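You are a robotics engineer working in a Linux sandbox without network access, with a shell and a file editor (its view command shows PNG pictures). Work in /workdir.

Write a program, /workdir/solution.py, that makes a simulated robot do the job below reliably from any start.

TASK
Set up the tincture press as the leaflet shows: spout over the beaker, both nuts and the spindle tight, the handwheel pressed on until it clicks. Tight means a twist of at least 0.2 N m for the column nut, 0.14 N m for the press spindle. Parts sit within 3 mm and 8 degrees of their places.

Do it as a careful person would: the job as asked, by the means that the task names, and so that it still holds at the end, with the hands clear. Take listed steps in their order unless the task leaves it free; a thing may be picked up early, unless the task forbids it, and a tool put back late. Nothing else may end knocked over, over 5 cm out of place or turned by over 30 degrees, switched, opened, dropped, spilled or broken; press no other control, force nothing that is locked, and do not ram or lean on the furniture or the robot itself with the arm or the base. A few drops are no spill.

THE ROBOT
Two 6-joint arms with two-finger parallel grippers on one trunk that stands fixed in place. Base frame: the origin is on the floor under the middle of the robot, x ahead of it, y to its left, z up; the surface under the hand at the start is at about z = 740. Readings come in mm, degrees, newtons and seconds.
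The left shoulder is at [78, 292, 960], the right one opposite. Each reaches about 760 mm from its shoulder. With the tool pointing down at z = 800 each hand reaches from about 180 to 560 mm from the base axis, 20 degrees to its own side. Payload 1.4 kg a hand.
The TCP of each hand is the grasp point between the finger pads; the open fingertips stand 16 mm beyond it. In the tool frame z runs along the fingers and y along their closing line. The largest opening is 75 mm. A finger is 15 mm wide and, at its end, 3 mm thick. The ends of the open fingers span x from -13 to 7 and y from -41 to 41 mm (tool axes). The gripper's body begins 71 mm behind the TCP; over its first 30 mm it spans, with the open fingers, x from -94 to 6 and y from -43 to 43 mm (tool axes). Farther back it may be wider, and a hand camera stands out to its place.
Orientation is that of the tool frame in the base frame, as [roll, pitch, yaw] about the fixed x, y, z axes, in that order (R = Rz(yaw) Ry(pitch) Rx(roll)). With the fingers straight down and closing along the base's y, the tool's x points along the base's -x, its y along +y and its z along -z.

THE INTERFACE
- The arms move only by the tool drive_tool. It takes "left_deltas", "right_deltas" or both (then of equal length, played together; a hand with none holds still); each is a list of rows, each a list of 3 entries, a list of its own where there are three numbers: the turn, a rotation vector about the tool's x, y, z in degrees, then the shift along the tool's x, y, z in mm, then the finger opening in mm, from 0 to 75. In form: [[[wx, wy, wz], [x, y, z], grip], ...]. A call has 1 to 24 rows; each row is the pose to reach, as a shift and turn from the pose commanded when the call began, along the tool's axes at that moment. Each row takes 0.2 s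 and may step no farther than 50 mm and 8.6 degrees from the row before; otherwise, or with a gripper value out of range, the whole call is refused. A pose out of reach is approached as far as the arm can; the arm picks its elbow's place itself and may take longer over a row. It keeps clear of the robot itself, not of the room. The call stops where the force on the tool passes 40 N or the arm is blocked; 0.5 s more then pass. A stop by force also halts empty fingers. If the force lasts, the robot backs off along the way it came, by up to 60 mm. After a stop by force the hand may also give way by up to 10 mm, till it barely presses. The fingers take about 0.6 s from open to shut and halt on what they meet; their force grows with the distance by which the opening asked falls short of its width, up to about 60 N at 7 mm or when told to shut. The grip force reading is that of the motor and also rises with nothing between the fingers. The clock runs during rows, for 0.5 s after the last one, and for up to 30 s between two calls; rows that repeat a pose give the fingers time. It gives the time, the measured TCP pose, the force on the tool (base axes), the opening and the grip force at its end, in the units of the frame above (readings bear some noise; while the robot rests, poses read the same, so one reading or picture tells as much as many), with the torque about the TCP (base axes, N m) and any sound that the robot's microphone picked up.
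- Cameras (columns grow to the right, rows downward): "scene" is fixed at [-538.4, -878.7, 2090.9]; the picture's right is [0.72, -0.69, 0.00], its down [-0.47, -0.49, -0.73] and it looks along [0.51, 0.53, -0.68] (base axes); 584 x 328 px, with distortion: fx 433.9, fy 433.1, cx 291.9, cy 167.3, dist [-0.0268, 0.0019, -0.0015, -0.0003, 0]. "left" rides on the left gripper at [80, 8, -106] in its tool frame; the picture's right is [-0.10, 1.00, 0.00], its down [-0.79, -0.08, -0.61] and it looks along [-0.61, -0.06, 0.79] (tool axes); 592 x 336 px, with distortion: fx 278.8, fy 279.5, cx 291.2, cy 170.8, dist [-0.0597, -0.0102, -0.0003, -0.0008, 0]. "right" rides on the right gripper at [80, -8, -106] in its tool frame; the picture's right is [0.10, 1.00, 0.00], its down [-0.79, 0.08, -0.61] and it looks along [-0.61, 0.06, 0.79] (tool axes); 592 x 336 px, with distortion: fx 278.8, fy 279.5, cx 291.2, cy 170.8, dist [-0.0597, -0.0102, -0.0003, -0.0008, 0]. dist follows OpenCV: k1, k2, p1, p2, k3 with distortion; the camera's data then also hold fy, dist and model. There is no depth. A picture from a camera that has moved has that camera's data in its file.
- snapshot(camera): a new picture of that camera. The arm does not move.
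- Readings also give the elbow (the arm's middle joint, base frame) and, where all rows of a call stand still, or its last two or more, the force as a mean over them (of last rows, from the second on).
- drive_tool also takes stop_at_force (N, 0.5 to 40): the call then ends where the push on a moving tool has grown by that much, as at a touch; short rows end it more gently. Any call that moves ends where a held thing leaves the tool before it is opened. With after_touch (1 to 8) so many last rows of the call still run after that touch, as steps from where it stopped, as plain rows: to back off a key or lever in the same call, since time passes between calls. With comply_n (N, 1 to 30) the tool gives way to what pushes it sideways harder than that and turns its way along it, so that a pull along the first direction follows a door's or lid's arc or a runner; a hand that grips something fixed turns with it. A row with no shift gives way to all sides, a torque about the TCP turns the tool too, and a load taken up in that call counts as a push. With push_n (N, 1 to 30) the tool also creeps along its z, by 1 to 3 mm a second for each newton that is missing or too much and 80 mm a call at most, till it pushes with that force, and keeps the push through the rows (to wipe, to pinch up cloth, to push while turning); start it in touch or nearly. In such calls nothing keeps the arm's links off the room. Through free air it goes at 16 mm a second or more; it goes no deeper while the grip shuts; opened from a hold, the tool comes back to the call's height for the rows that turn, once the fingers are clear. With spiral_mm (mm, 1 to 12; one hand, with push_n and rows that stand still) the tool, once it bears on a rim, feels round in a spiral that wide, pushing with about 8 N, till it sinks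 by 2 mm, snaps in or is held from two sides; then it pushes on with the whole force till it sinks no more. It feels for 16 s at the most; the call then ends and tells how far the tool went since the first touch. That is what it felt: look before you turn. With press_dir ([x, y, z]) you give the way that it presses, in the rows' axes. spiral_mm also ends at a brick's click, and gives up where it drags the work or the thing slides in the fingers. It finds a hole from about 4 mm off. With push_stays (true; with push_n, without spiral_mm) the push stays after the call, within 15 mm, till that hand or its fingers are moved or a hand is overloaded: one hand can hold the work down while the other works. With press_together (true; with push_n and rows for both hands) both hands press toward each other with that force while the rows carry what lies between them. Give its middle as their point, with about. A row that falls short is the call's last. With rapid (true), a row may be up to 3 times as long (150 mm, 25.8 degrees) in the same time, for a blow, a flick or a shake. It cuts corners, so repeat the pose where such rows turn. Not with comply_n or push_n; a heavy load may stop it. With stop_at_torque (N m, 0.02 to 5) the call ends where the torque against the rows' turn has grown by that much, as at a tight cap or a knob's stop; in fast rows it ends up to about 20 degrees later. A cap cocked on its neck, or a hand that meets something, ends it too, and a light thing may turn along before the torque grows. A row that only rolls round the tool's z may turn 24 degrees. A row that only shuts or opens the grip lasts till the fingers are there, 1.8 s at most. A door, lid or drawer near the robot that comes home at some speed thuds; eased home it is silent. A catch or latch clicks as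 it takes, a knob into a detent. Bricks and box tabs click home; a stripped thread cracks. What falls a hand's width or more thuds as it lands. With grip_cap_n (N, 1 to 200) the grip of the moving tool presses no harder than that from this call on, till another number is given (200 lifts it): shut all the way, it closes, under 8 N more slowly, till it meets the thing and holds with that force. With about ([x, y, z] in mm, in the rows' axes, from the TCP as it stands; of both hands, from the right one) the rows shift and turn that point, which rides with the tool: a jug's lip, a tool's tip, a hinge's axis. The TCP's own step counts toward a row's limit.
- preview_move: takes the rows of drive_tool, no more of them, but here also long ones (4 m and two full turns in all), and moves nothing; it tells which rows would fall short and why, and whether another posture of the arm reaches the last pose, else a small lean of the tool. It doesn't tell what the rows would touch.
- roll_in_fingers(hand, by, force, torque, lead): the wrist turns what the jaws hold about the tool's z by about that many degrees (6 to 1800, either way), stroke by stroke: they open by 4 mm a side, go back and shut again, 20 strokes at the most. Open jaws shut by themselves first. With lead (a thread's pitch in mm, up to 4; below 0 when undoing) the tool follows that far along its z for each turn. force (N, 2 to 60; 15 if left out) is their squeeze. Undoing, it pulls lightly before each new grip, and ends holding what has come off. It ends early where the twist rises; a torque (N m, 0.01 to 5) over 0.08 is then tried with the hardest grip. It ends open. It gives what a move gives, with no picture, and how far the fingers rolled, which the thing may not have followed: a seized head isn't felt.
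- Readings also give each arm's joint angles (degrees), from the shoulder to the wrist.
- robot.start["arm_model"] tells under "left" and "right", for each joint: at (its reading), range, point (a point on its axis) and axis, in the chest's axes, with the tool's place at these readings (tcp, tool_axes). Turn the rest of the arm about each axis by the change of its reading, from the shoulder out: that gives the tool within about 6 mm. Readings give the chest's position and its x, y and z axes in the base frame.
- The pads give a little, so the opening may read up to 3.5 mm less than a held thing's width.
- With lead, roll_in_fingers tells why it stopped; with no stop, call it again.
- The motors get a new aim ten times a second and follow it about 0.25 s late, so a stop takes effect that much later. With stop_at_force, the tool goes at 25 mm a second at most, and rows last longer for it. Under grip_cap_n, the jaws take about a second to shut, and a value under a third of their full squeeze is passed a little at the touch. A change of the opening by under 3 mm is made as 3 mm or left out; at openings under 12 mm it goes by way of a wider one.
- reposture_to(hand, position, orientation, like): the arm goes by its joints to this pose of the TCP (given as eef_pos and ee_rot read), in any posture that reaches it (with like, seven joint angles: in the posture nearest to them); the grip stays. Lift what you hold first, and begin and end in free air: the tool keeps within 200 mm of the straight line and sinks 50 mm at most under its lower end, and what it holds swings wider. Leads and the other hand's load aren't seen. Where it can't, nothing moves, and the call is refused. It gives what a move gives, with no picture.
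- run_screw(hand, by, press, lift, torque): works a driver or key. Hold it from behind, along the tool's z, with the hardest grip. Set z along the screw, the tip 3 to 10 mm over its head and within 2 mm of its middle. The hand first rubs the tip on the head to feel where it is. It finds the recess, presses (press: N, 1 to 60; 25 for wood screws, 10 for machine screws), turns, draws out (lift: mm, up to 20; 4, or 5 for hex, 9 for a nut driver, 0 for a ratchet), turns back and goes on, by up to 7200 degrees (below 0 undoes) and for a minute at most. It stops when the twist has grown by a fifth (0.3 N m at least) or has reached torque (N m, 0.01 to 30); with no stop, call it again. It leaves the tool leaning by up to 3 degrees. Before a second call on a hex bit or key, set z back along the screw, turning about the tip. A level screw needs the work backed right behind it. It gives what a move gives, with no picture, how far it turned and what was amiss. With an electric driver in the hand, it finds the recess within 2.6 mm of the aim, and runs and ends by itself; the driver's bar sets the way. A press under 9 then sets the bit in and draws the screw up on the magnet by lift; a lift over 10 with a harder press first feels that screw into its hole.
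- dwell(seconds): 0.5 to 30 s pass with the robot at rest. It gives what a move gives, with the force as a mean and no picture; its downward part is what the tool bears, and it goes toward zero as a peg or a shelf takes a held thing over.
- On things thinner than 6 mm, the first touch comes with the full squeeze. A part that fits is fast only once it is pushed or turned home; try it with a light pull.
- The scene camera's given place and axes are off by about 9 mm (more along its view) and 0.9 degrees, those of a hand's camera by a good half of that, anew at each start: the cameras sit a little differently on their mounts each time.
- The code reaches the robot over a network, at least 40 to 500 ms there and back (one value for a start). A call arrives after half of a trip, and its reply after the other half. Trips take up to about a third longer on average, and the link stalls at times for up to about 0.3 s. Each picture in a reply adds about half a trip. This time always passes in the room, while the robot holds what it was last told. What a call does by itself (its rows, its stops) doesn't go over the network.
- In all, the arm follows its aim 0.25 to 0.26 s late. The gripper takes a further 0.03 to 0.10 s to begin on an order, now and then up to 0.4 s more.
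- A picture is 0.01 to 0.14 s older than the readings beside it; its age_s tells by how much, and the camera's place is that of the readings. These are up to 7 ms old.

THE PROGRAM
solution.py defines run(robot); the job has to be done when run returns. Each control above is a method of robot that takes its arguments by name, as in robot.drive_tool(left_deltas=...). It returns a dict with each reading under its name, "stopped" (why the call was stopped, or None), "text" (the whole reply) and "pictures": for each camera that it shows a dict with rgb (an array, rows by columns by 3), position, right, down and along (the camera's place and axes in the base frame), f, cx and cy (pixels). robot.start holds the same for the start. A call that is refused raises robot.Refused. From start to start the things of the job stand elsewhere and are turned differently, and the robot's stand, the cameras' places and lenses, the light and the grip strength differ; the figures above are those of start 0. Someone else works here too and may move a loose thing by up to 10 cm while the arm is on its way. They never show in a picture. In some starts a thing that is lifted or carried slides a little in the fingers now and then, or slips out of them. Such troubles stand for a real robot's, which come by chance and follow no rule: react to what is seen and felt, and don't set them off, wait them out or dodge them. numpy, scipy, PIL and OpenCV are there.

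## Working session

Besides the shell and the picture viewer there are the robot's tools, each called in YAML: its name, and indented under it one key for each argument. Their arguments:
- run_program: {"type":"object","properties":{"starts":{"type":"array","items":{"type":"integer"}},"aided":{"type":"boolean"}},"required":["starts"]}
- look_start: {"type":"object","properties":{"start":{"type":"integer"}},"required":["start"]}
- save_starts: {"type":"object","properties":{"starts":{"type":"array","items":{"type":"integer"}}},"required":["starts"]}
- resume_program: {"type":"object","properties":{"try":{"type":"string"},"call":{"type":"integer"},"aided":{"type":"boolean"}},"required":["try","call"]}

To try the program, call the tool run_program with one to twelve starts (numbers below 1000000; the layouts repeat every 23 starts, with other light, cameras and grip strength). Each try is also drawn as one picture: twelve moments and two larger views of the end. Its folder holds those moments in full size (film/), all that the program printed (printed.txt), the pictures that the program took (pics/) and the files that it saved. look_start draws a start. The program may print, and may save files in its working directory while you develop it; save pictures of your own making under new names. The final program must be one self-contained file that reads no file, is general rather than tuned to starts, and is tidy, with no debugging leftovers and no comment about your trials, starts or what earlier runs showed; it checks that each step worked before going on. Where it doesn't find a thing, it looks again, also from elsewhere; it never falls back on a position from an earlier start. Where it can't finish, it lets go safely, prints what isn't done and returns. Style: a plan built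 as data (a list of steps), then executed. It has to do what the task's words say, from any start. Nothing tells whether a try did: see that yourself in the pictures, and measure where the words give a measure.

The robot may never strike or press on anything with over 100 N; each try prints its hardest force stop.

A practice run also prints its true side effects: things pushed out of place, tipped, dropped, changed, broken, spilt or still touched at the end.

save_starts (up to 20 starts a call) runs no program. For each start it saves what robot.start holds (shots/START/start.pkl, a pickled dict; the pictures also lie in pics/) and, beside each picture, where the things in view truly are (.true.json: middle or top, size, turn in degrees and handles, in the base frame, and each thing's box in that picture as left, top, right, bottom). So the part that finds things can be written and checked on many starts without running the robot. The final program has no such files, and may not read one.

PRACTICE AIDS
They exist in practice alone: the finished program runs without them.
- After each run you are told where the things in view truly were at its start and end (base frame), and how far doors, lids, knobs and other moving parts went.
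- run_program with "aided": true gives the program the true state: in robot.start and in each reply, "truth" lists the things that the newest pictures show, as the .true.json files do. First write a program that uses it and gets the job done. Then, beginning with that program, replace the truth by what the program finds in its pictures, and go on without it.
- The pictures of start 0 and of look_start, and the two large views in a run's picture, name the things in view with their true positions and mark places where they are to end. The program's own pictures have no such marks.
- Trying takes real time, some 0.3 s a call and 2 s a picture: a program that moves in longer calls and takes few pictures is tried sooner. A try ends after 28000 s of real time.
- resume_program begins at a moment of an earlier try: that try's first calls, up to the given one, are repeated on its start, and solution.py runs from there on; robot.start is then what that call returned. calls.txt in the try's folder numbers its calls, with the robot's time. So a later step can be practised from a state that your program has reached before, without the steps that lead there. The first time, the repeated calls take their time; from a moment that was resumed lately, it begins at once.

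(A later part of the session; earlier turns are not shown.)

```bash
cd /workdir; cat src/e_*.py
```

```text
# ---------------------------------------------------------------- the arms

STICTION = np.array([0.5, 1.2, 1.05, 1.15, 0.78, 0.72])
DRAG = np.array([0.25, 0.7, 0.65, 0.7, 0.5, 0.5])
SAG = np.array([0, 0.15, 0.15, 0, 0, 0])
STIFFNESS = np.radians([80.0, 80, 80, 10, 10, 10])
ROWS = 24


class Setback(Exception):
    """A step did not turn out as meant."""


class Stop(Setback):
    """The robot ended a move early."""


class Barred(Setback):
    """There is no free path."""


class Link:
    """The robot, with a count of the clicks that it has heard."""

    def __init__(self, robot):
        self.robot, self.start, self.clicks = robot, robot.start, 0

    def call(self, name, **arguments):
        try:
            reply = getattr(self.robot, name)(**arguments)
        except self.robot.Refused as refusal:
            raise Setback(f"{name} was refused: {refusal}") from None
        self.clicks += bool(re.search("heard.*(snap|click)", reply["text"]))
        return reply


def read_joints(reply, side):
    R = Rotation.from_euler("xyz", reply[side + "_ee_rot"], degrees=True).as_matrix()
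    return solve(side, pose(R, reply[side + "_eef_pos"]))


def row_length(A, B, shift, turn):
    angle = np.degrees(np.arccos(np.clip(((A[..., :3, :3] * B[..., :3, :3]).sum((-1, -2)) - 1) / 2, -1, 1)))
    return np.maximum(norm(A[..., :3, 3] - B[..., :3, 3]) / shift, angle / turn)


class Arm:
    """One arm. Poses given to it are true ones; it allows for its joints' offsets and friction."""

    def __init__(self, robot, side, belief):
        self.robot, self.side, self.belief = robot, side, belief
        self.offset, self.droop = np.zeros(6), np.zeros(6)
        self.stance = Stance(self, read_joints(robot.start, side), robot.start[side + "_opening"])
        self.aim, self.grip = self.stance.joints, 75.0
        self.nominal = inverse(self.stance.tool()) @ picture_pose(robot.start["pictures"][side])
        self.mount = Mount(self.nominal)
        self.other = self.held = self.table_tone = None
        belief.reset(self, offset_prior(side))
        belief.reset(self.stance, PLAY)
        belief.reset(self.mount, (0.5, 0.5, 0.7, 0.3, 0.3, 0.3))

    def nudge(self, step):
        self.offset = self.offset + step

    @property
    def pose(self):
        return self.stance.tool()

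    @property
    def joints(self):
        return self.stance.joints

    @property
    def opening(self):
        return self.stance.opening

    @property
    def empty(self):
        """Whether the jaws have closed on nothing where the held part should be."""
        return self.opening < max(HANDLING[self.held.kind].width - 10, 1.5)

    @property
    def sag(self):
        """How far the joints rest beyond their aims, under the arm's weight and its load's."""
        if self.held is None:
            return SAG + self.droop
        middle = apply(self.held.local, self.held.shape.middle)
        return SAG + self.droop + self.strain(self.joints, middle, -UP * HANDLING[self.held.kind].weight)

    @property
    def friction(self):
        """The shoulder's friction grows with the reach."""
        reach = norm(self.pose[:2, 3] - shoulder(self.side)[:2])
        return np.array([1, 0.55 + reach / 900, 1, 1, 1, 1])

    @property
    def strayed(self):
        """By how many degrees a joint is farther from its aim than friction accounts for."""
        return (np.abs(self.aim + self.sag - self.joints) - STICTION * self.friction).max()

    def take_in(self, reply):
        old, self.stance = self.stance, Stance(self, read_joints(reply, self.side), reply[self.side + "_opening"])
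        self.belief.follow(old, self.stance)

    def joints_for(self, T):
        q = solve(self.side, T)
        if np.min(slack(q)) < -5:
            raise Setback("a pose is out of reach")
        return q - self.offset - self.stance.play

    def regain(self, q):
        """Gives the arm a known aim; the last one is lost after a stop, and where the robot shuns its own body."""
        T = forward(self.side, q)
        self.take_in(self.robot.call(
            "reposture_to", hand=self.side, position=T[:3, 3].tolist(),
            orientation=Rotation.from_matrix(T[:3, :3]).as_euler("xyz", degrees=True).tolist()))
        self.aim, self.droop = q, np.zeros(6)

    def pace(self, waypoints, shift=45.0, turn=8.0):
        """Joint angles row by row along waypoints, easing in and out."""
        fine = np.vstack([waypoints[0]] + [np.linspace(a, b, 2 + int(np.abs(b - a).max() / 3))[1:]
                                           for a, b in zip(waypoints, waypoints[1:])])
        poses = forward(self.side, fine)
        covered = np.r_[0, np.cumsum(row_length(poses[:-1], poses[1:], shift, turn) + 1e-6)]
        steps = np.ones(math.ceil(covered[-1]) + (covered[-1] > 2))
        if covered[-1] > 2:
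            steps[[0, -1]] = 0.5
        marks = np.cumsum(steps) / steps.sum() * covered[-1]
        return list(np.array([np.interp(marks, covered, column) for column in fine.T]).T)

    def line(self, poses, shift=20.0, turn=8.0):
        """Rows that take the tool along straight lines through the poses."""
        path = [self.pose]
        for B in poses:
            A, n = path[-1], 1 + int(row_length(path[-1], B, 15, 4))
            path += [between(A, B, (k + 1) / n) for k in range(n)]
        return self.pace(self.joints_for(np.array(path)), shift, turn)

    def led(self, rows):
        """Rows whose aims lead each moving joint by its friction."""
        rates = np.diff([self.joints] + rows, axis=0)
        return list(rows - self.sag + DRAG * self.friction * np.clip(rates / 0.15, -1, 1))

    def shaken(self, q, size=1.6, rows=12):
        """Rows that shake the joints less and less, so that friction holds none of them off its aim."""
        swings = np.linspace(size, 0.7, rows) * np.cos(np.arange(rows) * math.pi / 2)
        return list(q - self.sag + np.outer(np.r_[swings, 0], STICTION * self.friction * [1, 1, -1, 1, 1, 1]))

    def strain(self, q, tip, force):
        """How far the aim must lie beyond the soft joints for a point of the tool to give a force (N)."""
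        J = twists(self.side, q + self.offset, apply(forward(self.side, q + self.offset), tip))
        return np.degrees(J[:3]).T @ force / 1000 / STIFFNESS

    def run(self, rows, grips=None, **options):
        """Plays rows of joint angles, with an opening for each or one for all."""
        drive({self: (rows, grips)}, **options)

    def glide(self, *poses, speed=20.0, grip=None):
        rows = self.led(self.line(poses, speed))
        self.run(rows + rows[-1:], grip)

    def settle(self, *poses, speed=20.0, size=1.6, grip=None):
        """Goes to a pose in free air as exactly as the arm can, and learns how it droops there."""
        for _ in range(2):
            rows = self.line(poses, speed)
            self.run(self.led(rows) + self.shaken(rows[-1], size), grip)
            miss = self.joints - rows[-1]
            if np.abs(miss).max() < 0.65:
                self.droop = np.clip(self.droop + 0.5 * miss, -0.5, 0.5)
                return
            self.regain(self.joints)
        if np.abs(miss).max() > 1.2:
            raise Setback("something holds the arm back")

    def bear(self, poses, tip, force, speed=4.0, shake=0.0, turn=8.0, **options):
        """Goes through poses while a point of the tool gives a force; at the end it may shake."""
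        rows = [q + self.strain(q, tip, force) for q in self.line(poses, speed, turn)]
        led = self.led(rows)
        self.run(led + (self.shaken(rows[-1], shake) if shake else led[-1:]), **options)

    def relax(self):
        """Takes the strain off the joints where they stand."""
        self.run(list(np.linspace(self.aim, self.joints - self.sag, 3)[1:]))

    def jaws(self, opening, rows=4, **options):
        self.run([self.aim] * rows, opening, **options)

    def look(self):
        picture = self.robot.call("snapshot", camera=self.side)["pictures"][self.side]
        self.stance.joints = solve(self.side, picture_pose(picture) @ inverse(self.nominal))
        view = View(picture, self.stance)
        view.cover_robot(self.other.stance)
        return view


def drive(moves, free=False, **options):
    """Plays rows for one arm or both. In a free move they are to meet nothing."""
    plans = {}
    for arm, (rows, grips) in moves.items():
        grips = np.broadcast_to(arm.grip if grips is None else grips, len(rows))
        plan, last = [], arm.aim
        for q, grip in zip(rows, grips):
            q = np.clip(q, LOW + 0.3, HIGH - 0.3)
            n = max(1, math.ceil(row_length(forward(arm.side, last), forward(arm.side, q), 49, 8.5)))
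            n += n > 1
            plan += [(last + (q - last) * (k + 1) / n, float(np.clip(grip, 0, 75))) for k in range(n)]
            last = q
        plans[arm] = plan
    count = max(map(len, plans.values()))
    for first in range(0, count, ROWS):
        deltas = {}
        for arm, plan in plans.items():
            part = (plan + plan[-1:] * (count - len(plan)))[first:first + ROWS]
            back = inverse(forward(arm.side, arm.aim))
            steps = [(back @ forward(arm.side, q), grip) for q, grip in part]
            deltas[arm.side + "_deltas"] = [[rotvec(D[:3, :3]).tolist(), D[:3, 3].tolist(), grip] for D, grip in steps]
            arm.aim, arm.grip = part[-1]
        reply = arm.robot.call("drive_tool", **deltas, **options)
        for arm in plans:
            arm.take_in(reply)
        if reply["stopped"]:
            for arm in plans:
                arm.aim = arm.joints
            raise Stop(reply["stopped"])
        if free and any(arm.strayed > 2.5 for arm in plans):
            for arm in plans:
                arm.regain(arm.joints)
            raise Setback("something holds the arm back")
```

```bash
cd /workdir; cat src/f_*.py
```

```text
# ---------------------------------------------------------------- grips

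ANY_TURN = np.arange(0, 360, 7.5)
PAD = np.array([[7.0, 0, -10], [7, 0, 16], [-8, 0, 16], [-29, 0, -10]])
PITCHES = np.arange(-20.0, 61, 5)
CAMERA = np.array([80.0, 8, -106])
HOVER = 22.0


def pinch(tip_height, rise, pitches=PITCHES, at=(0.0, 0.0), yaw=0.0):
    """Hand poses with the tips at a height and the pads' middle, `rise` higher, on a vertical line."""
    hands = hand_pose(np.zeros(3), 0, pitches)
    rim = apply(hands, np.vstack([np.linspace(a, b, 60) for a, b in zip(PAD, np.roll(PAD, 1, 0))]))
    lowest = rim[..., 2].min(1)
    across = np.ma.masked_where(np.abs(rim[..., 2] - lowest[:, None] - rise) > 0.5, rim[..., 0])
    places = np.c_[-(across.min(1) + across.max(1)).data / 2, 0 * lowest, tip_height - lowest]
    return pose(rot_z(yaw), [*at, 0]) @ shifted(hands, places)


def pokes(point, yaws, pitches, rolls):
    """Hand poses that rest the tips of the shut fingers on a point."""
    yaw, pitch, roll = grid(yaws, pitches, rolls).T
    hands = hand_pose(np.zeros(3), yaw, pitch) @ pose(rot_z(roll))
    tips = apply(hands, grid([-8.0, 7], [-3, 3], [16]))
    low = tips[..., 2] < tips[..., 2].min(1, keepdims=True) + 0.5
    return shifted(hands, point - (tips * low[..., None]).sum(1) / low.sum(1, keepdims=True))


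def backed_off(T, by, climb=0.5):
    """Hand poses drawn back and up, so that what was between the fingers stays in view."""
    return shifted(T, by * unit(climb * UP - T[..., :3, 2]))


@dataclass
class Handling:
    """How a kind of part is held: hand poses in its frame, and the turns that leave it looking the same."""
    grips: np.ndarray
    width: float
    force: float = 30.0
    weight: float = 0.4
    turns: tuple = tuple(ANY_TURN)
    gap: float = 20.0
    release: float = 10.0

    def fits(self, opening):
        """Whether jaws that have shut to this opening can be holding the part."""
        return max(self.width - 5.5, 1.5) < opening < self.width + 3.5

    def coming(self, thing):
        """The opening with which the jaws come to the part; on the press they have less room."""
        return self.loose if isinstance(thing.parent, Thing) else min(75, self.width + self.gap)

    @property
    def loose(self):
        return min(75, self.width + self.release)

    @property
    def spins(self):
        return pose(rot_z(np.array(self.turns, float)))


HANDLING = {
    "beaker": Handling(pinch(18, 8), 40, force=15),
    "pan": Handling(np.vstack([pinch(7, 7, PITCHES[::2], 37.3 * heading(a)[:2], a + way)
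                               for a in range(-45, 226, 15) for way in (90, -90) if heading(a + way)[1] > -0.3]),
                    3.5, turns=(0,), release=11),
    "plate": Handling(pinch(3.5, 3.5), 53, gap=18, release=2.5),
    "basket": Handling(pinch(45, 8), 58, force=20, gap=17),
    "herb": Handling(pinch(34, 5), 48, force=6, weight=0.2),
    "piston": Handling(pinch(15, 6), 21.6),
    "block": Handling(pinch(6, 8), 44),
    "bar": Handling(pinch(3, 7), 30, force=60, weight=2.5, turns=(0, 180)),
    "nut": Handling(pinch(3, 6), 28, force=60, weight=0.5, release=12),
    "spindle": Handling(np.vstack([hand_pose(67.5 * UP, yaw, way * np.arange(30.0, 141, 7.5)) @ pose(p=[2, 0, -8])
                                   for yaw, way in ((0, 1), (180, -1))]), 26, force=60, weight=1.1, release=12),
    "wheel": Handling(pinch(5, 7), 57, force=60, gap=18),
}


def likenesses(kind, T):
    """The poses in which a part looks as it does in T."""
    return T @ HANDLING[kind].spins if kind in HANDLING and tilt_of(T) < 45 else T[None]


# ---------------------------------------------------------------- the table from above

CELL = 4.0
CELLS = grid(np.arange(130, 860, CELL), span(860, CELL)).reshape(-1, len(span(860, CELL)), 2)


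def reach_of(side, points):
    return norm(points[..., :2] - shoulder(side)[:2])


def apart_from(points):
    """A map of the cells' distances from the convex hull of some points; inside it they are negative."""
    mask = np.zeros(CELLS.shape[:2], np.uint8)
    corners = (points[:, :2] - CELLS[0, 0])[:, ::-1] / CELL
    cv2.fillConvexPoly(mask, cv2.convexHull((16 * corners).astype(np.int32)), 1, shift=4)
    return CELL * (cv2.distanceTransform(1 - mask, cv2.DIST_L2, 5) - cv2.distanceTransform(mask, cv2.DIST_L2, 5))


def on_map(values, points):
    cells = np.clip((points[..., :2] - CELLS[0, 0]) / CELL + 0.5, 0, np.array(values.shape) - 1).astype(int)
    return values[cells[..., 0], cells[..., 1]]


def foot_of(thing):
    """Points of the thing's own frame that outline it from above."""
    return thing.shape.skin[thing.shape.skin[:, 2] < (100 if thing.kind == "spindle" else 16)]


def drawn(shape, T, point, by):
    """The pose of a part that trails behind one of its points when that is drawn over the table."""
    at = apply(T, point)
    lever = (at - apply(T, shape.middle)) * [1, 1, 0]
    turn = np.cross(lever, by)[..., 2] / ((0.75 * shape.radius) ** 2 + norm(lever) ** 2)
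    return shifted(turned(T, np.degrees(turn), at), by)


# ---------------------------------------------------------------- free postures and paths

# Turns of the shoulder and the elbow that lift the hand.
LIFTS = ((-8, 4), (-12, 0), (-18, 10), (-22, 0), (0, -14), (-12, -14), (-32, 22), (-35, 5), (-55, 30), (-55, 10),
         (-25, -20), (-75, 40))


def awkwardness(side, *stages):
    """How near each candidate comes to the limits of the arm. A stage holds one hand pose for each."""
    postures = [solve(side, hands) for hands in stages]
    least = np.min([slack(q) for q in postures], 0)
    return np.where(least > 4, 3 * np.exp(-np.maximum(least, 0) / 6) + ((postures[0][..., 4] - 90) / 70) ** 2, np.inf)


class Room:
    """Judges postures and paths by their distance from the things, the table and the robot itself."""

    def __init__(self, things):
        self.things, self.beyond, self.off_table = things, np.zeros((200, 200)), None

    def mark_free(self):
        """The table surely reaches as far as the parts; unknown furniture may stand anywhere but before them."""
        self.off_table = apart_from(np.vstack([thing.skin for thing in self.things]))
        unknown = np.ones((200, 200), np.uint8)
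        for thing in self.things:
            for side in SIGN if abs(thing.position[1]) < 150 else ["left" if thing.position[1] > 0 else "right"]:
                corners = np.vstack([thing.skin[:, :2], shoulder(side)[:2], [0, 0]])
                cv2.fillConvexPoly(unknown, cv2.convexHull((corners[:, ::-1] / 10 + [100, 50]).astype(np.int32)), 0)
        self.beyond = 10 * cv2.distanceTransform(unknown, cv2.DIST_L2, 3)

    def outside(self, points):
        cells = np.clip(points[..., :2] / 10 + [50, 100], 0, 199).astype(int)
        return self.beyond[cells[..., 0], cells[..., 1]]

    def standing(self, but):
        return [thing for thing in self.things if thing.parent is None and thing is not but]

    @staticmethod
    def gaps(points, radii, shape, T):
        """Per posture, the least distance of the balls from a shape."""
        near = norm(points - apply(T, shape.middle)) - radii < shape.radius + 40
        found = np.full(near.shape, 40.0)
        found[near] = shape.distance(apply(inverse(T), points[near])) - np.broadcast_to(radii, near.shape)[near]
        return found.min(-1)

    def clearances(self, side, q, opening, skip=(), load=None):
        """Per posture: the distances from the table, from unknown furniture, the body and each thing."""
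        points, radii = arm_balls(side, q, opening)
        if load is not None:
            points = np.concatenate([points, apply(forward(side, q), load)], -2)
            radii = np.r_[radii, np.zeros(len(load))]
        points, height = points.astype(np.float32), points[..., 2] - radii - TABLE
        room = np.maximum(70 + 0.45 * height - self.outside(points) - radii, height - 280)
        body = self.gaps(points[..., 8:, :], (radii + np.where(radii > 34, 14, 8))[8:], BODY, pose())
        return np.stack([height.min(-1), room.min(-1), body]
                        + [self.gaps(points, radii, thing.shape, thing.pose)
                           for thing in self.things if thing not in skip and not isinstance(thing.parent, Arm)], -1)

    def costs(self, side, stages, opening, skip=()):
        """Adds to the candidates' awkwardness how near they come to the things."""
        costs = awkwardness(side, *stages)
        flat, open_ones = costs.reshape(-1), np.flatnonzero(np.isfinite(costs))
        for part in np.array_split(open_ones, 1 + len(open_ones) // 300) if len(open_ones) else ():
            gaps = np.min([self.clearances(side, solve(side, hands.reshape(-1, 4, 4)[part]), opening, skip)
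                           for hands in stages], 0)
            flat[part] += 2 * np.exp(-np.maximum(gaps[:, 2:], 0) / 6).sum(1) + np.maximum(-gaps[:, 1], 0) / 15
            flat[part[(gaps[:, 0] < 0.5) | (gaps[:, 2:].min(1) < 0.5)]] = np.inf
        return flat.reshape(costs.shape)

    def table_costs(self, side, thing, places, grips):
        """For each place and grip: taking the thing up or setting it down."""
        hands = places[..., None, :, :] @ grips
        return self.costs(side, (hands, raised(hands, 20), backed_off(hands, 35), backed_off(hands, 70)),
                          HANDLING[thing.kind].coming(thing), [thing])

    def seat_costs(self, side, thing, seats, grips, entry):
        """For each seat and grip: lowering the thing, in view from `entry` above it, and drawing the hand back."""
        hands = seats[:, None] @ grips
        costs = self.costs(side, (hands, raised(hands, entry + HOVER), backed_off(hands, 15), backed_off(hands, 30)),
                           HANDLING[thing.kind].loose, [thing])
        eyes = apply(raised(hands, entry + 4), CAMERA * [1, SIGN[side], 1]).reshape(-1, 3)
        hidden = self.hidden(eyes, np.tile(raised(seats[0], entry + 4)[:3, 3], (len(eyes), 1)), thing)
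        return costs + 1.5 * hidden.reshape(costs.shape) + ((180 - tilt_of(hands)) / 70) ** 2

    def hidden(self, eyes, points, but=None):
        """Which of the points a thing hides from the eyes."""
        frames = [(thing.shape, inverse(thing.pose)) for thing in self.things if thing is not but]
        return np.any([shape.hides(apply(T, eyes), apply(T, points)) for shape, T in frames], 0)

    def sweeps(self, side, thing, T, grips, sink, rise, longest):
        """For each grip: the cost of the best stroke round the upright thing at T, its first yaw and its last."""
        handling = HANDLING[thing.kind]
        hands = (T @ handling.spins)[:, None] @ grips
        turning = self.costs(side, [hands, raised(hands, -sink)], handling.loose, [thing])
        coming = self.costs(side, [raised(hands, rise), backed_off(hands, 15), backed_off(hands, 32)],
                            handling.loose, [thing])
        free = turning < np.minimum(turning.min(0) + 2, 9)
        steps = np.cumprod([np.roll(free, k, 0) for k in range(1 + int(longest / 7.5))], 0).sum(0) - 1
        costs = np.where(steps > 3, (turning + coming) / 2 + 25 / np.maximum(steps, 1), np.inf)
        first, each = costs.argmin(0), np.arange(len(grips))
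        return costs[first, each], ANY_TURN[first], ANY_TURN[first] - 7.5 * steps[first, each]

    def stops(self, thing, keep_off=()):
        """Poses in which a part could wait on the table, per spot and yaw, and what the crowding there costs."""
        gaps = np.min([*keep_off, *(apart_from(other.skin) for other in self.standing(thing))], 0)
        spots = CELLS[::5, ::5][((gaps > 15) & (self.off_table < -15))[::5, ::5]]
        places = shifted(lying(thing.kind, 0, 0, ANY_TURN[::2]), np.c_[spots, np.zeros(len(spots))][:, None])
        feet = apply(places, foot_of(thing)[::2])
        gap = on_map(gaps, feet).min(-1)
        crowding = np.where((gap > 8) & (on_map(self.off_table, feet).max(-1) < 10), np.exp(-gap.clip(0) / 20), np.inf)
        left, right = (np.abs(reach_of(side, spots) - 330).clip(70) for side in SIGN)
        costs, chosen = np.minimum(crowding, 1.5).mean(1) * 200, []
        for far in (np.maximum(left, right), left, right) * 3:
            if np.isfinite(costs.min(initial=np.inf)):
                chosen.append((costs + far).argmin())
                costs[norm(spots - spots[chosen[-1]]) < 50] = np.inf
        return places[chosen], crowding[chosen]

    def margins(self, arm, q, opening):
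        load = None if arm.held is None else apply(arm.held.local, arm.held.shape.skin)
        gaps = self.clearances(arm.side, q, opening, load=load)
        gaps[:, 1] += 40
        own, radii = arm_balls(arm.side, q, opening)
        other, other_radii = arm_balls(arm.other.side, arm.other.stance.true_joints(), arm.other.opening)
        big, other_big = radii > 5, other_radii > 5
        apart = norm(own[:, big, None] - other[other_big]) - radii[big, None] - other_radii[other_big]
        return np.minimum(gaps.min(1), apart.min((1, 2)) - 50)

    def vantage(self, arm, points, elevations, distances, crosswise=False):
        """A posture from which the arm's camera sees the points; if asked, from another side than the other one's."""
        target, other = points.mean(0), arm.other
        azimuth, elevation, distance, aside, below = grid(np.arange(0, 360, 15.0), elevations, distances,
                                                          [-24, 0, 24], [12, 20]).T
        eyes = target + distance[:, None] * (rot_z(azimuth) @ rot_y(-elevation))[..., 0]
        hands = hand_pose(np.zeros(3), azimuth + 180 + aside, 52 - elevation + below)
        q = solve(arm.side, shifted(hands, eyes - apply(hands, arm.mount.local[:3, 3])))
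        across = np.abs(heading(azimuth - bearing(apply(other.pose, other.mount.local[:3, 3]) - target))[:, 1])
        costs = (distance / 250 / (0.3 + (across if crosswise else 1)) + np.abs(elevation - elevations[1]) / 80
                 + np.exp(-slack(q) / 6) + norm(q - arm.joints) / 600)
        order = [k for k in np.argsort(costs) if slack(q[k]) > 5][:400]
        balls, radii = arm_balls(other.side, other.stance.true_joints(), other.opening)
        best = (np.inf, None)
        for k in order:
            if costs[k] < best[0] and self.margins(arm, q[k][None], 0)[0] > 25:
                rays = unit(eyes[k] - points)[:, None]
                to_balls = balls - points[:, None]
                along = np.clip((to_balls * rays).sum(-1), 0, distance[k])
                hidden = (norm(to_balls - along[..., None] * rays) < 0.8 * radii + 3).any(1)
                hidden |= self.hidden(eyes[k], points + 16 * rays[:, 0])
                best = min(best, (costs[k] + 3 * hidden.mean(), k))
        return None if best[1] is None else q[best[1]]

    @staticmethod
    def clear_of(side, q):
        """A posture, and others with the hand lifted or drawn back from it."""
        T = forward(side, q)
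        lifted = q + [[0, a, b, -a - b, 0, 0] for a, b in LIFTS]
        back = solve(side, np.array([backed_off(T, by, climb) for by in (70, 140) for climb in (0, 0.5, 1.5)]))
        return np.vstack([q, np.clip(np.vstack([lifted, back]), LOW + 3, HIGH - 3)])

    def route(self, arm, goal, opening):
        """The shortest of some paths through the joints' space that keeps clear of everything."""
        start = arm.stance.true_joints()
        ends = forward(arm.side, np.array([start, goal]))[:, :3, 3]
        at_ends = np.minimum(self.margins(arm, np.array([start, goal]), opening), 30)
        nodes = [self.clear_of(arm.side, q) for q in (start, goal)]

        @functools.lru_cache(maxsize=None)
        def shortfall(a, b):
            qa, qb = nodes[a[0]][a[1]], nodes[b[0]][b[1]]
            q = np.linspace(qa, qb, 2 + int(np.abs(qb - qa).max() / 2.5))
            wanted = np.minimum((at_ends + 0.2 * norm(forward(arm.side, q)[:, None, :3, 3] - ends)).min(1), 33) - 4
            return ((wanted - self.margins(arm, q, opening)) / (9 + 0.35 * wanted.clip(0))).max()

        def waypoints(path):
            return [nodes[end][k] for end, k in path]

        def flaw(path):
            worst = 0.0
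            for leg in (0, 2, 1):
                worst = max(worst, shortfall(path[leg], path[leg + 1]) if worst < 1 else 0)
            return worst

        paths = [((0, 0), (0, a), (1, b), (1, 0)) for a in range(len(nodes[0])) for b in range(len(nodes[1]))]
        paths.sort(key=lambda path: norm(np.diff(waypoints(path), axis=0)).sum())
        best = next((path for path in paths if flaw(path) <= 0), None) or min(paths, key=flaw)
        if flaw(best) >= 1:
            raise Barred("no free path")
        return np.array(waypoints(best))
```

```bash
cd /workdir; cat src/h_*.py src/k_*.py
```

```text
# ---------------------------------------------------------------- looking and getting about

# Pairs of hand poses (x, y, yaw, pitch) from which the two cameras see all of the table between them.
LOOKOUTS = (((337, 460, -30, 0), (337, -140, -30, 0)), ((380, 300, -35, 3), (380, -380, -60, 8)),
            ((330, 380, -5, 12), (340, -330, -28, 12)), ((260, 330, 10, 0), (280, -340, 0, 0)),
            ((337, 140, 25, 0), (337, -460, 30, 0)))
SEARCH_POINTS = grid([290.0, 470, 650], span(500, 200), [TABLE + 10])


class Scout:
    """Keeps track of where things are, and takes the arms past them."""

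    def __init__(self, robot):
        self.belief, self.link = Belief(), Link(robot)
        self.things, self.room = self.belief.things, Room(self.belief.things)
        self.arms = [Arm(self.link, side, self.belief) for side in SIGN]
        self.arms[0].other, self.arms[1].other = self.arms[::-1]
        self.parts = [Thing(kind, pose()) for kind in TONES for _ in range(2 if kind == "nut" else 1)]
        self.base, self.views = self.part("base"), []

    def part(self, kind):
        return next(thing for thing in self.parts if thing.kind == kind)

    def see(self, arms, *wanted, guesses=None):
        """Takes pictures and updates the wanted things, then whatever else shows well. Guesses are for the last."""
        self.views = [arm.look() for arm in arms]
        for thing in self.things:
            thing.support = 0.0
        for view in self.views:
            for thing in dict.fromkeys(wanted):
                tried = guesses if thing is wanted[-1] and thing.support < 0.4 else None
                thing.support = max(thing.support, self.belief.match(view, thing, 0.4, tried))
            for thing in self.things:
                if thing not in wanted and norm(thing.middle - view.camera()[:3, 3]) < 420:
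                    thing.support = max(thing.support, self.belief.match(view, thing, 0.65, tries=1))
        if wanted and wanted[-1].kind == "pan" and wanted[-1].support >= 0.4:
            self.belief.find_spout(self.views, wanted[-1], 25)
        return all(thing.support >= 0.4 for thing in wanted)

    def elbow_room(self, arm):
        return self.room.margins(arm, arm.stance.true_joints()[None], arm.opening)[0]

    def travel(self, arm, goal, opening=None):
        """Takes the arm to a pose or a posture along a free path."""
        q = solve(arm.side, goal) if goal.ndim == 2 else goal
        if slack(q) < -5:
            raise Setback("a pose is out of reach")
        if opening is not None and opening < arm.opening - 10 and self.elbow_room(arm) > 25:
            arm.jaws(opening, 3)
        path = self.room.route(arm, q, max(opening or 0, arm.opening))
        arm.droop = np.zeros(6)
        rows = arm.led(arm.pace(path - arm.offset - arm.stance.play))
        arm.run(rows + rows[-1:], opening, free=True)

    def park(self, arm, facing=None):
        """Takes the arm up and aside, out of the other one's way; if asked, with its camera towards a point."""
        angles = SIGN[arm.side] * np.array([20.0, 45, 70, 0])
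        places = shoulder(arm.side) + 200 * heading(angles) + 70 * UP
        yaws = angles if facing is None else np.clip(bearing(facing - places), angles - 80, angles + 80)
        q = solve(arm.side, hand_pose(places, yaws, 10))
        q = q[np.minimum(self.room.margins(arm, q, 75), 30).argmax()]
        if norm(q - arm.joints) > 15:
            self.travel(arm, q)

    def make_way(self, arm, facing=None):
        """Parks the other arm; where this one bars its way, this one first."""
        try:
            self.park(arm.other, facing)
        except Barred:
            self.park(arm)
            self.park(arm.other, facing)

    def reaches(self, arm, q, opening):
        """Takes the arm to a posture that it can do without. Tells whether it got there."""
        try:
            if q is not None and norm(q - arm.joints) > 5:
                self.travel(arm, q, opening)
        except Barred:
            return False
        return q is not None

    def withdraw(self, arm, distance):
        """Draws the hand back from what it is near, as far as the arm's reach allows."""
        shares = np.array([0.2, 0.4, 0.7, 1])
        hands = np.array([backed_off(arm.pose, distance * shares[:, None], climb) for climb in (0.5, 0, 1.5, 50)])
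        q = solve(arm.side, hands)
        gaps = np.where(slack(q) > -2, self.room.clearances(arm.side, q, arm.opening)[..., 2:].min(-1), -np.inf)
        merit = np.minimum.accumulate(np.minimum(gaps, 2), 1) + 12 * shares - 0.3 * np.arange(len(hands))[:, None]
        if np.isfinite(merit.max()):
            return arm.glide(hands[best_of(-merit)], speed=10)
        rows = arm.led(arm.pace(np.array([arm.joints, arm.joints - [0, distance / 7, 0, 0, 0, 0]]), 10))
        arm.run(rows + rows[-1:])

    def survey(self):
        """Looks over the table, learns the cameras' places and the arms' errors, and finds the parts."""
        for arm in self.arms:
            x, y, z = arm.pose[:3, 3]
            arm.regain(solve(arm.side, hand_pose([x, y, max(z, 995)], 0, 8 if z < 1010 else 15)))
        views = []
        for pair in LOOKOUTS:
            goals = [solve(arm.side, hand_pose([x, y, 1000], yaw, pitch)) for arm, (x, y, yaw, pitch) in zip(self.arms, pair)]
            drive({arm: (arm.pace(np.array([arm.aim, q])) + [q], 75) for arm, q in zip(self.arms, goals)})
            views += [arm.look() for arm in self.arms]
        for k, arm in enumerate(self.arms):
            arm.mount.local = find_mount(views[k::2], arm.nominal)
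            for view, beside in zip(views[k::2], views[1 - k::2]):
                view.cover_robot(beside.stance)
            arm.table_tone = table_tone(views[k::2])
        line_up(self.belief, views, LANDMARKS, 110)
        line_up(self.belief, views, LANDMARKS + ("nut",), 35)
        with self.belief.recalling(views):
            unclear = [thing for thing in self.parts if not pick_out(self.belief, views, thing, IN_REACH)[0]]
        for arm in self.arms:
            self.belief.loosen(arm, np.full(6, 0.3))
        for thing in unclear:
            if self.base in self.things:
                self.room.mark_free()
            self.search(thing, views, IN_REACH)
        if self.base not in self.things:
            raise Setback("the base is nowhere to be seen")
        self.room.mark_free()

    def search(self, thing, views, allowed):
        """Looks for a part in some pictures, then more closely at likely places, then all over the table."""
        views, examined, last_seen = list(views), [], thing.middle if thing in self.things else np.zeros(3)
        everywhere = list(SEARCH_POINTS[np.argsort(norm(SEARCH_POINTS - last_seen))])
        while True:
            with self.belief.recalling(views):
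                found, likely = pick_out(self.belief, views, thing, allowed if len(examined) < 2 else IN_REACH)
            if found:
                return True
            points = [point for point in likely[:2] + [last_seen] * (thing in self.things) + everywhere
                      if all(norm(point - other) > 70 for other in examined)]
            if not points or len(examined) > 16:
                return False
            examined.append(points[0])
            views += self.examine(points[0], 230 + 1.2 * thing.shape.radius)

    def examine(self, point, distance, *wanted):
        """A picture of a point from above, if an arm can get one."""
        for arm in sorted(self.arms, key=lambda arm: reach_of(arm.side, point)):
            if arm.held is None and reach_of(arm.side, point) < 800:
                self.make_way(arm)
                q = self.room.vantage(arm, point + grid([-25, 25], [-25, 25], [0]), [35, 52, 66],
                                      distance * np.array([1, 1.2, 1.5]))
                if self.reaches(arm, q, 75):
                    self.see([arm], *wanted)
                    return self.views
        return []

    def confirm(self, arm, thing):
        """Looks whether a part, and those beside it, still lie where they did. Tells whether all of them do."""
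        before, stance = thing.pose, arm.stance
        if thing.parent is not None:
            return self.see([arm], self.base, thing) or thing.support >= 0.4
        self.belief.loosen(thing, doubt_on_table(thing.kind, 4))
        self.see([arm])
        view, unmoved = self.views[0], True
        for other in self.room.standing(thing):
            whole = len(other.shape.outline(apply(inverse(other.pose), view.camera()[:3, 3]))[0])
            if (other.support < 0.35 and norm(other.middle - thing.middle) < 200
                    and len(view.outline(other, self.things)[0]) > 0.45 * whole):
                was = other.middle
                pick_out(self.belief, [view], other, norm(CELLS - was[:2]) < 130)
                unmoved &= norm(other.middle - was) < 15
        if not self.search(thing, [view], norm(CELLS - thing.middle[:2]) < 130):
            raise Setback(f"the {thing.kind} is nowhere to be seen")
        return unmoved and arm.stance is stance and row_length(before, thing.pose, 15, 15) < 1


# ---------------------------------------------------------------- the plan

@dataclass
class Step:
    says: str
    action: object
    arguments: tuple = ()
    needed: bool = True


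def make_plan():
    """The leaflet's steps in their order."""
    beaker = Seat("beaker", "base", 20, 4, at=BEAKER_RING)
    pan = Seat("pan", "base", 62, 6, marks=((0, 0, 0), (0, -45, 0)), aim=1.4)
    plate = Seat("plate", "pan", 3, 12, halt=4, aim=1.3)
    basket = Seat("basket", "plate", 0, 11)
    herb = Seat("herb", "basket", 10, 60, halt=29, slack=4, aim=2.5)
    piston = Seat("piston", "basket", 58, 12, slack=3)
    block = Seat("block", "piston", 25, 5, slack=3)
    bar = Seat("bar", "base", COLUMN_TOP, 27.5, marks=((-72, 0, 0), (72, 0, 0)), reach=380)
    nuts = [Seat("nut", "base", 196.3, 8.7, halt=8, slack=3, at=at, reach=390, pitch=1.25, twist=0.3)
            for at in COLUMNS]
    spindle = Seat("spindle", "bar", -15, 37, halt=20, slack=4, reach=340, pitch=5, twist=0.22)
    wheel = Seat("wheel", "spindle", 73, 12, slack=5.5, reach=360)
    return [
        Step("find the parts", Fitter.survey),
        Step("draw the base near", Fitter.place_base, ([beaker, pan, plate, basket, herb, piston, block],), needed=False),
        Step("stand the beaker in the brass ring", Fitter.stack, (beaker,)),
        Step("set the drip pan in the steel ring, its spout over the beaker", Fitter.stack, (pan,)),
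        Step("lay the drain plate on the pan's pin", Fitter.stack, (plate,)),
        Step("stand the basket round the plate", Fitter.stack, (basket,)),
        Step("put the herb bundle in the basket", Fitter.stack, (herb,)),
        Step("put the piston in the basket", Fitter.stack, (piston,)),
        Step("set the pressure block on the piston", Fitter.stack, (block,)),
        Step("draw the base nearer", Fitter.place_base, ([bar, *nuts, spindle, wheel],), needed=False),
        Step("lay the crossbar on the columns", Fitter.stack, (bar,)),
        Step("tighten the first column nut", Fitter.screw_on, (nuts[0],)),
        Step("tighten the second column nut", Fitter.screw_on, (nuts[1],)),
        Step("screw the spindle in tight", Fitter.screw_on, (spindle,)),
        Step("press the handwheel on until it clicks", Fitter.press_on, (wheel,)),
        Step("take the hands clear", Fitter.clear_off),
    ]


def succeeds(action, *arguments):
    try:
        action(*arguments)
    except Setback as setback:
        print("Setback:", setback)
        return False
    return True


def carry_out(fitter, step):
    """Does a step; after a setback, frees the hands and goes about it a little differently."""
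    for fitter.whim in (0.0, 0.5, 1.0, 1.5, 2.0)[:5 if step.needed else 3]:
        if succeeds(step.action, fitter, *step.arguments):
            return True
        any(succeeds(fitter.recover) for _ in range(3))
    return False


def run(robot):
    fitter, plan = Fitter(robot), make_plan()
    for number, step in enumerate(plan):
        if not carry_out(fitter, step) and step.needed:
            succeeds(fitter.clear_off)
            print("Not done:", "; ".join(left.says for left in plan[number:-1] if left.needed))
            return
    print("The press is set up.")
```

```bash
cd /workdir; cat src/i_*.py
```

```text
# ---------------------------------------------------------------- taking, setting down and drawing over the table

RELAY = 1.5  # the cost of setting a part down and taking it up once more
STEP = 15.0
# Points on top of the low parts where a fingertip can draw them along.
TOUCH_POINTS = {"bar": ((0, 0, 22), (-72, 0, 17.8), (72, 0, 17.8)), "plate": ((0, 0, 10),), "nut": ((0, 0, 14),),
                "wheel": ((0, 0, 18),), "block": ((0, 0, 24),), "piston": ((0, 0, 29.5),), "pan": ((0, 0, 10),),
                "spindle": ((-12.8, 0, 67.5),), "herb": ((0, 0, 47),)}


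@dataclass
class Haul:
    """A way to draw a part over the table: by which of its points, with which hand pose, and through which poses."""
    cost: float
    point: np.ndarray
    path: np.ndarray
    in_the_way: list
    arm: Arm = None
    hand: np.ndarray = None


class Carrier(Scout):
    """Moves parts about on the table and gets them into the right hand."""

    def __init__(self, robot):
        super().__init__(robot)
        self.whim, self.chance, self.waiting = 0.0, np.random.default_rng(0), set()

    def best(self, costs, whim=0.0):
        """The index of the least cost; after a setback, of one of the lesser ones."""
        if np.isinf(costs.min(initial=np.inf)):
            raise Setback("the arms cannot get there")
        return best_of(costs + (self.whim + whim) * self.chance.random(costs.shape))

    def see_held(self, arm, eyes, *others, slip=1.0):
        """Updates how the held part lies in the fingers, with a wider search if it has swung or slid."""
        thing = arm.held
        if arm.empty:
            raise Setback(f"the {thing.kind} slipped out of the fingers")
        self.belief.let_slip(thing, slip)
        self.see(eyes, *others, thing)
        if thing.support < 0.5:
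            swings = [pose(rot_y(angle), [0, 0, 8 + slide]) @ pose(p=[0, 0, -8]) @ thing.local
                      for angle in span(24, 6) for slide in (0, 5)]
            self.belief.let_slip(thing, 2)
            if any(self.belief.match(view, thing, 0.6, swings) >= 0.6 for view in self.views):
                return True
        return thing.support >= 0.4

    def grasp(self, arm, thing, grip):
        """Takes up the part that the hand hovers over. Tells whether it was still there."""
        handling, lift = HANDLING[thing.kind], 20 if thing.parent is None else 35
        arm.glide(backed_off(thing.pose @ grip, 22))
        self.see([arm], thing)
        if thing.support < 0.25:
            self.withdraw(arm, 48)
            return False
        arm.glide(thing.pose @ grip, speed=8)
        if norm(arm.pose[:3, 3] - (thing.pose @ grip)[:3, 3]) > 2:
            arm.settle(thing.pose @ grip)
        self.see([arm], thing)
        if norm(arm.pose[:3, 3] - (thing.pose @ grip)[:3, 3]) > 4.5:
            raise Setback(f"the hand did not get to the {thing.kind}")
        arm.jaws(0, 5, grip_cap_n=handling.force)
        local = inverse(arm.pose) @ thing.pose
        if not handling.fits(arm.opening):
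            arm.jaws(handling.coming(thing))
            raise Setback(f"the jaws missed the {thing.kind}")
        local[1, 3] = inverse(grip)[1, 3]
        self.belief.put(thing, arm, local, (1.5, 1.5, 1, 2, 2, 2))
        arm.held = thing
        arm.glide(raised(arm.pose, lift), backed_off(raised(arm.pose, lift), 50 - lift), speed=15)
        self.see_held(arm, [arm])
        return True

    def take(self, thing, onward):
        """Takes a part with the arm and grip that suit best; `onward()` gives, per arm and grip, the cost of going on."""
        handling, moves = HANDLING[thing.kind], 0
        if thing not in self.things and not self.search(thing, [], IN_REACH):
            raise Setback(f"the {thing.kind} is nowhere to be seen")
        for attempt in range(10):
            places = likenesses(thing.kind, thing.pose)
            costs = np.array([self.room.table_costs(arm.side, thing, places, handling.grips) for arm in self.arms])
            if costs.min() > 4.5 and thing.parent is None and moves < 6 and self.free_up(thing):
                moves += 1
                continue
            a, k, g = self.best(costs + onward(costs.min(1))[:, None], max(attempt - moves - 1, 0))
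            arm, grip = self.arms[a], inverse(thing.pose) @ places[k] @ handling.grips[g]
            self.make_way(arm)
            self.travel(arm, backed_off(thing.pose @ grip, 70), handling.coming(thing))
            if self.confirm(arm, thing) and self.grasp(arm, thing, grip):
                return arm
        raise Setback(f"the {thing.kind} could not be taken")

    def let_go(self, arm, parent, T, spread):
        """Opens the jaws on the held part, which then stands at T, and draws the hand back."""
        thing = arm.held
        arm.jaws(HANDLING[thing.kind].loose, 3)
        self.belief.put(thing, parent, T if parent is None else inverse(parent.pose) @ T, spread)
        arm.held = None
        self.withdraw(arm, 30)

    def set_down(self, arm, places, extra):
        """Sets the held part down in the one of those poses that suits best, given an extra cost for each."""
        thing = arm.held
        place = places[self.best(self.room.table_costs(arm.side, thing, places, inverse(thing.local)[None])[..., 0] + extra)]
        self.make_way(arm)
        self.travel(arm, raised(place @ inverse(thing.local), 30))
        self.see_held(arm, [arm])
        arm.bear([place @ inverse(thing.local)], thing.local[:3, 3], -1.5 * UP, speed=8, shake=1.2)
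        arm.relax()
        self.let_go(arm, None, pose(place[:3, :3], [*thing.position[:2], place[2, 3]]), doubt_on_table(thing.kind, 3))
        self.see([arm], thing)

    def nearest_side(self, thing):
        return min(SIGN, key=lambda side: reach_of(side, thing.middle))

    def fetch(self, thing, seating):
        """Gets a part into a hand that can seat it, if need be by way of the table. `seating` prices an arm's grips."""
        grips = HANDLING[thing.kind].grips
        direct = np.array([seating(arm.side, grips) for arm in self.arms])
        alike = 1 if thing.kind == "spindle" else min(24, len(HANDLING[thing.kind].turns))

        def relays():
            places, crowding = self.room.stops(thing)
            there = np.array([self.room.table_costs(arm.side, thing, places, grips) for arm in self.arms])
            later = (there + direct[:, None, None]).min((0, 3)).reshape(-1, alike, 24 // alike).min(1)
            return places, there, np.tile(later, alike) + crowding + RELAY

        def onward(taking):
            if (taking + direct).min() < taking.min() + direct.min() + RELAY:
                return direct
            _, there, later = relays()
            return np.minimum(direct, (there + later[..., None]).min((1, 2), initial=np.inf))

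        for relayed in range(4):
            arm = thing.parent if isinstance(thing.parent, Arm) else self.take(thing, onward)
            grip = inverse(thing.local)[None]
            cost = seating(arm.side, grip)[0] - relayed
            if cost < direct.min() + RELAY:
                return arm
            places, _, later = relays()
            if cost < (self.room.table_costs(arm.side, thing, places, grip)[..., 0] + later).min(initial=np.inf):
                return arm
            self.set_down(arm, places, later)
        raise Setback(f"no grip on the {thing.kind} suits its seat")

    def put_aside(self, thing, keep_off):
        places, crowding = self.room.stops(thing, [keep_off])
        there = np.array([self.room.table_costs(arm.side, thing, places, HANDLING[thing.kind].grips) for arm in self.arms])
        arm = self.take(thing, lambda _: (there + crowding[..., None]).min((1, 2), initial=np.inf))
        self.set_down(arm, places, crowding + np.min([reach_of(side, places[..., 3]) for side in SIGN], 0) / 400)

    def holds(self, thing):
        """Points by which a part can be drawn, each with hand poses and their extra costs."""
        if thing is self.base:
            heights = (75, 95, 115, 135)
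            grips = np.vstack([pinch(height, 8, PITCHES[4::2]) for height in heights])
            for at in COLUMNS:
                hands = (thing.pose @ pose(rot_z(ANY_TURN[::2]), [*at, 0]))[:, None] @ grips
                yield np.r_[at, 110], hands.reshape(-1, 4, 4), np.tile(np.repeat(heights, len(grips) // 4) / 60, 24)
        for point in np.array(TOUCH_POINTS.get(thing.kind, ()), float):
            hands = pokes(apply(thing.pose, point) + UP, ANY_TURN, [0, 15, 30, 40, 45, 50, 55, 59, 62], [0, 90, -90])
            yield point, hands, (180 - tilt_of(hands)) / 40

    def plan_haul(self, thing, merit, worth):
        """The best way to draw a part to where `merit` is low, if it costs less than `worth`."""
        opening, foot, hauls, starts = 34 if thing is self.base else 0, foot_of(thing), [], {}
        maps = {other: apart_from(other.skin) for other in self.room.standing(thing)}
        movable = [other for other in maps if self.can_take(other)]
        lengths = STEP * np.arange(1, 21)
        for point, hands, extra in self.holds(thing):
            places = [thing.pose]
            for _ in lengths:
                places.append(drawn(thing.shape, places[-1], point, STEP * heading(np.arange(0, 360, 10.0))))
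            places = np.stack(places[1:], 1)
            off_table = on_map(self.room.off_table, apply(places, np.array([thing.shape.middle, point]))).max(-1) > -15
            astray = self.room.outside(apply(places, foot)).max(-1) > 30
            costs = merit(places) + lengths / 400 + np.where(np.cumsum(off_table | astray, 1) > 0, np.inf, 0)
            met = {}
            for other, gaps in maps.items():
                now, gap = on_map(gaps, apply(thing.pose, foot)).min() - 3, on_map(gaps, apply(places, foot)).min(-1)
                met[other] = np.cumsum(gap < np.minimum(now, 8 + 0.07 * lengths), 1) > 0
                met[other] |= (gap < min(now, 0.22 * thing.shape.height)) & (other in movable)
                costs = costs + np.where(met[other], RELAY if other in movable else np.inf, 0)
            extra = extra + self.whim * self.chance.random(len(hands))
            starts[tuple(point)] = [(hands, extra + self.room.costs(
                arm.side, [hands, backed_off(hands, 20), backed_off(hands, 50)], opening)) for arm in self.arms]
            hauls += [Haul(costs[way, step], point, places[way, :step + 1], [other for other in met if met[other][way, step]])
                      for way, step in np.argwhere(costs < worth)]
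        hauls.sort(key=lambda haul: haul.cost)
        best, before = Haul(np.inf, None, None, []), thing.local
        least = min(costs.min() for each in starts.values() for _, costs in each) if starts else np.inf
        for haul in hauls[:40] + hauls[40:400:6]:
            for arm, (hands, costs) in zip(self.arms, starts[tuple(haul.point)]):
                kept = np.flatnonzero(haul.cost + costs < best.cost)
                costs = costs[kept]
                for thing.local in haul.path[[-1, len(haul.path) // 2]]:
                    there = shifted(hands[kept], apply(thing.local, haul.point) - apply(before, haul.point))
                    costs = costs + 0.5 * self.room.costs(arm.side, [there, backed_off(there, 35)], opening, haul.in_the_way)
                thing.local = before
                if haul.cost + costs.min(initial=np.inf) < best.cost:
                    best = replace(haul, cost=haul.cost + costs.min(), arm=arm, hand=hands[kept[costs.argmin()]])
        return best if best.cost < least + worth + 1 else None

    def can_take(self, thing):
        """Whether a part is within easy reach and not itself waiting for room."""
        if thing.kind not in HANDLING or thing in self.waiting:
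            return False
        hands = likenesses(thing.kind, thing.pose)[:, None] @ HANDLING[thing.kind].grips
        return any((awkwardness(side, hands)[tilt_of(hands) > 124] < 1.5).any() for side in SIGN)

    def haul(self, thing, merit, worth):
        """Clears the way and draws a part along, if a way is worth it. Tells whether one was."""
        for _ in range(8):
            haul = self.plan_haul(thing, merit, worth)
            if haul is None:
                return False
            if haul.in_the_way:
                swept = apart_from(apply(np.vstack([thing.pose[None], haul.path]), foot_of(thing)).reshape(-1, 3))
                self.put_aside(min(haul.in_the_way, key=lambda other: other.middle[0]), swept - 15 - thing.shape.height / 7)
                continue
            hold = inverse(thing.pose) @ haul.hand
            self.make_way(haul.arm, haul.path[len(haul.path) // 2][:3, 3])
            self.travel(haul.arm, backed_off(haul.hand, 50), 34 if thing is self.base else 0)
            if self.see([haul.arm], thing) if thing is self.base else self.confirm(haul.arm, thing):
                self.drag(haul.arm, thing, haul.point, thing.pose @ hold, apply(haul.path[-1], haul.point))
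                return True
            self.search(thing, self.views, norm(CELLS - thing.middle[:2]) < 130)
        raise Setback(f"the way for the {thing.kind} could not be cleared")

    def drag(self, arm, thing, point, hand, to):
        """Pinches the base by a column, or presses a fingertip on a part, and draws that point to a place."""
        way, tip = (to - apply(thing.pose, point)) * [1, 1, 0], apply(inverse(hand) @ thing.pose, point)
        arm.settle(hand, speed=8)
        if thing is self.base:
            force = 6 * unit(way)
            arm.jaws(0, 4, grip_cap_n=30)
        else:
            force = (2 + 0.5 * HANDLING[thing.kind].weight) * unit(way) - 4 * UP
            arm.bear([hand], tip, -4 * UP)
        eyes, going = [arm.other, arm] if thing is self.base else [arm], True
        for share in np.linspace(0, 1, 1 + math.ceil(norm(way) / 45))[1:]:
            before = apply(arm.pose, tip)
            try:
                arm.bear([shifted(hand, share * way)], tip, force, speed=8)
            except Stop:
                going = False
            T = drawn(thing.shape, thing.pose, point, (apply(arm.pose, tip) - before) * [1, 1, 0])
            self.belief.put(thing, None, T, doubt_on_table(thing.kind, 5))
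            self.belief.loosen(arm.stance, PLAY)
            guesses = [turned(T, angle, apply(T, point)) for angle in span(24, 6)]
            if not (self.see(eyes, thing, guesses=guesses) and going):
                break
        arm.relax()
        if thing is self.base:
            arm.jaws(34)
        self.withdraw(arm, 45)
        self.belief.loosen(thing, doubt_on_table(thing.kind, 3))
        self.see(eyes, thing)
        if thing is self.base:
            self.belief.loosen(thing, doubt_on_table(thing.kind, 7))
            self.examine(thing.middle, 380, thing)
        if thing.support < 0.55:
            self.search(thing, self.views, norm(CELLS - thing.middle[:2]) < 130)

    def free_up(self, thing):
        """Draws a part nearer, or else takes away what stands before it. Tells whether there was a way to."""
        if not self.can_take(thing) and self.draw_near(thing):
            return True
        back = (shoulder(self.nearest_side(thing)) - thing.middle) * [1, 1, 0]
        lane = apart_from(np.vstack([thing.skin, thing.skin + unit(back) * np.clip(norm(back) - 450, 0, 170)])) - 45
        near = [other for other in self.room.standing(thing) if on_map(lane, other.skin).min() < 0 and self.can_take(other)]
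        if not near:
            return self.draw_near(thing)
        self.waiting.add(thing)
        try:
            self.put_aside(min(near, key=lambda other: on_map(lane, other.skin).min() - other.shape.height), lane)
        finally:
            self.waiting.remove(thing)
        return True

    def draw_near(self, thing):
        """Draws a part that no hand can take to where one can."""
        grips = HANDLING[thing.kind].grips
        spins = pose()[None] if thing.kind == "spindle" else HANDLING[thing.kind].spins[::1 + len(HANDLING[thing.kind].turns) // 16]
        hands = (spins[:, None] @ grips[::2]).reshape(-1, 4, 4)
        crowd = np.min([apart_from(other.skin) for other in self.room.standing(thing)], 0)

        def merit(places):
            tries = places[..., None, :, :] @ hands
            ease = np.min([awkwardness(side, tries) + ((180 - tilt_of(tries)) / 40) ** 2 for side in SIGN], (0, -1))
            return ease + 3 * np.exp(-on_map(crowd, apply(places, foot_of(thing))).min(-1).clip(0, None) / 15)

        return self.haul(thing, merit, 7)
```

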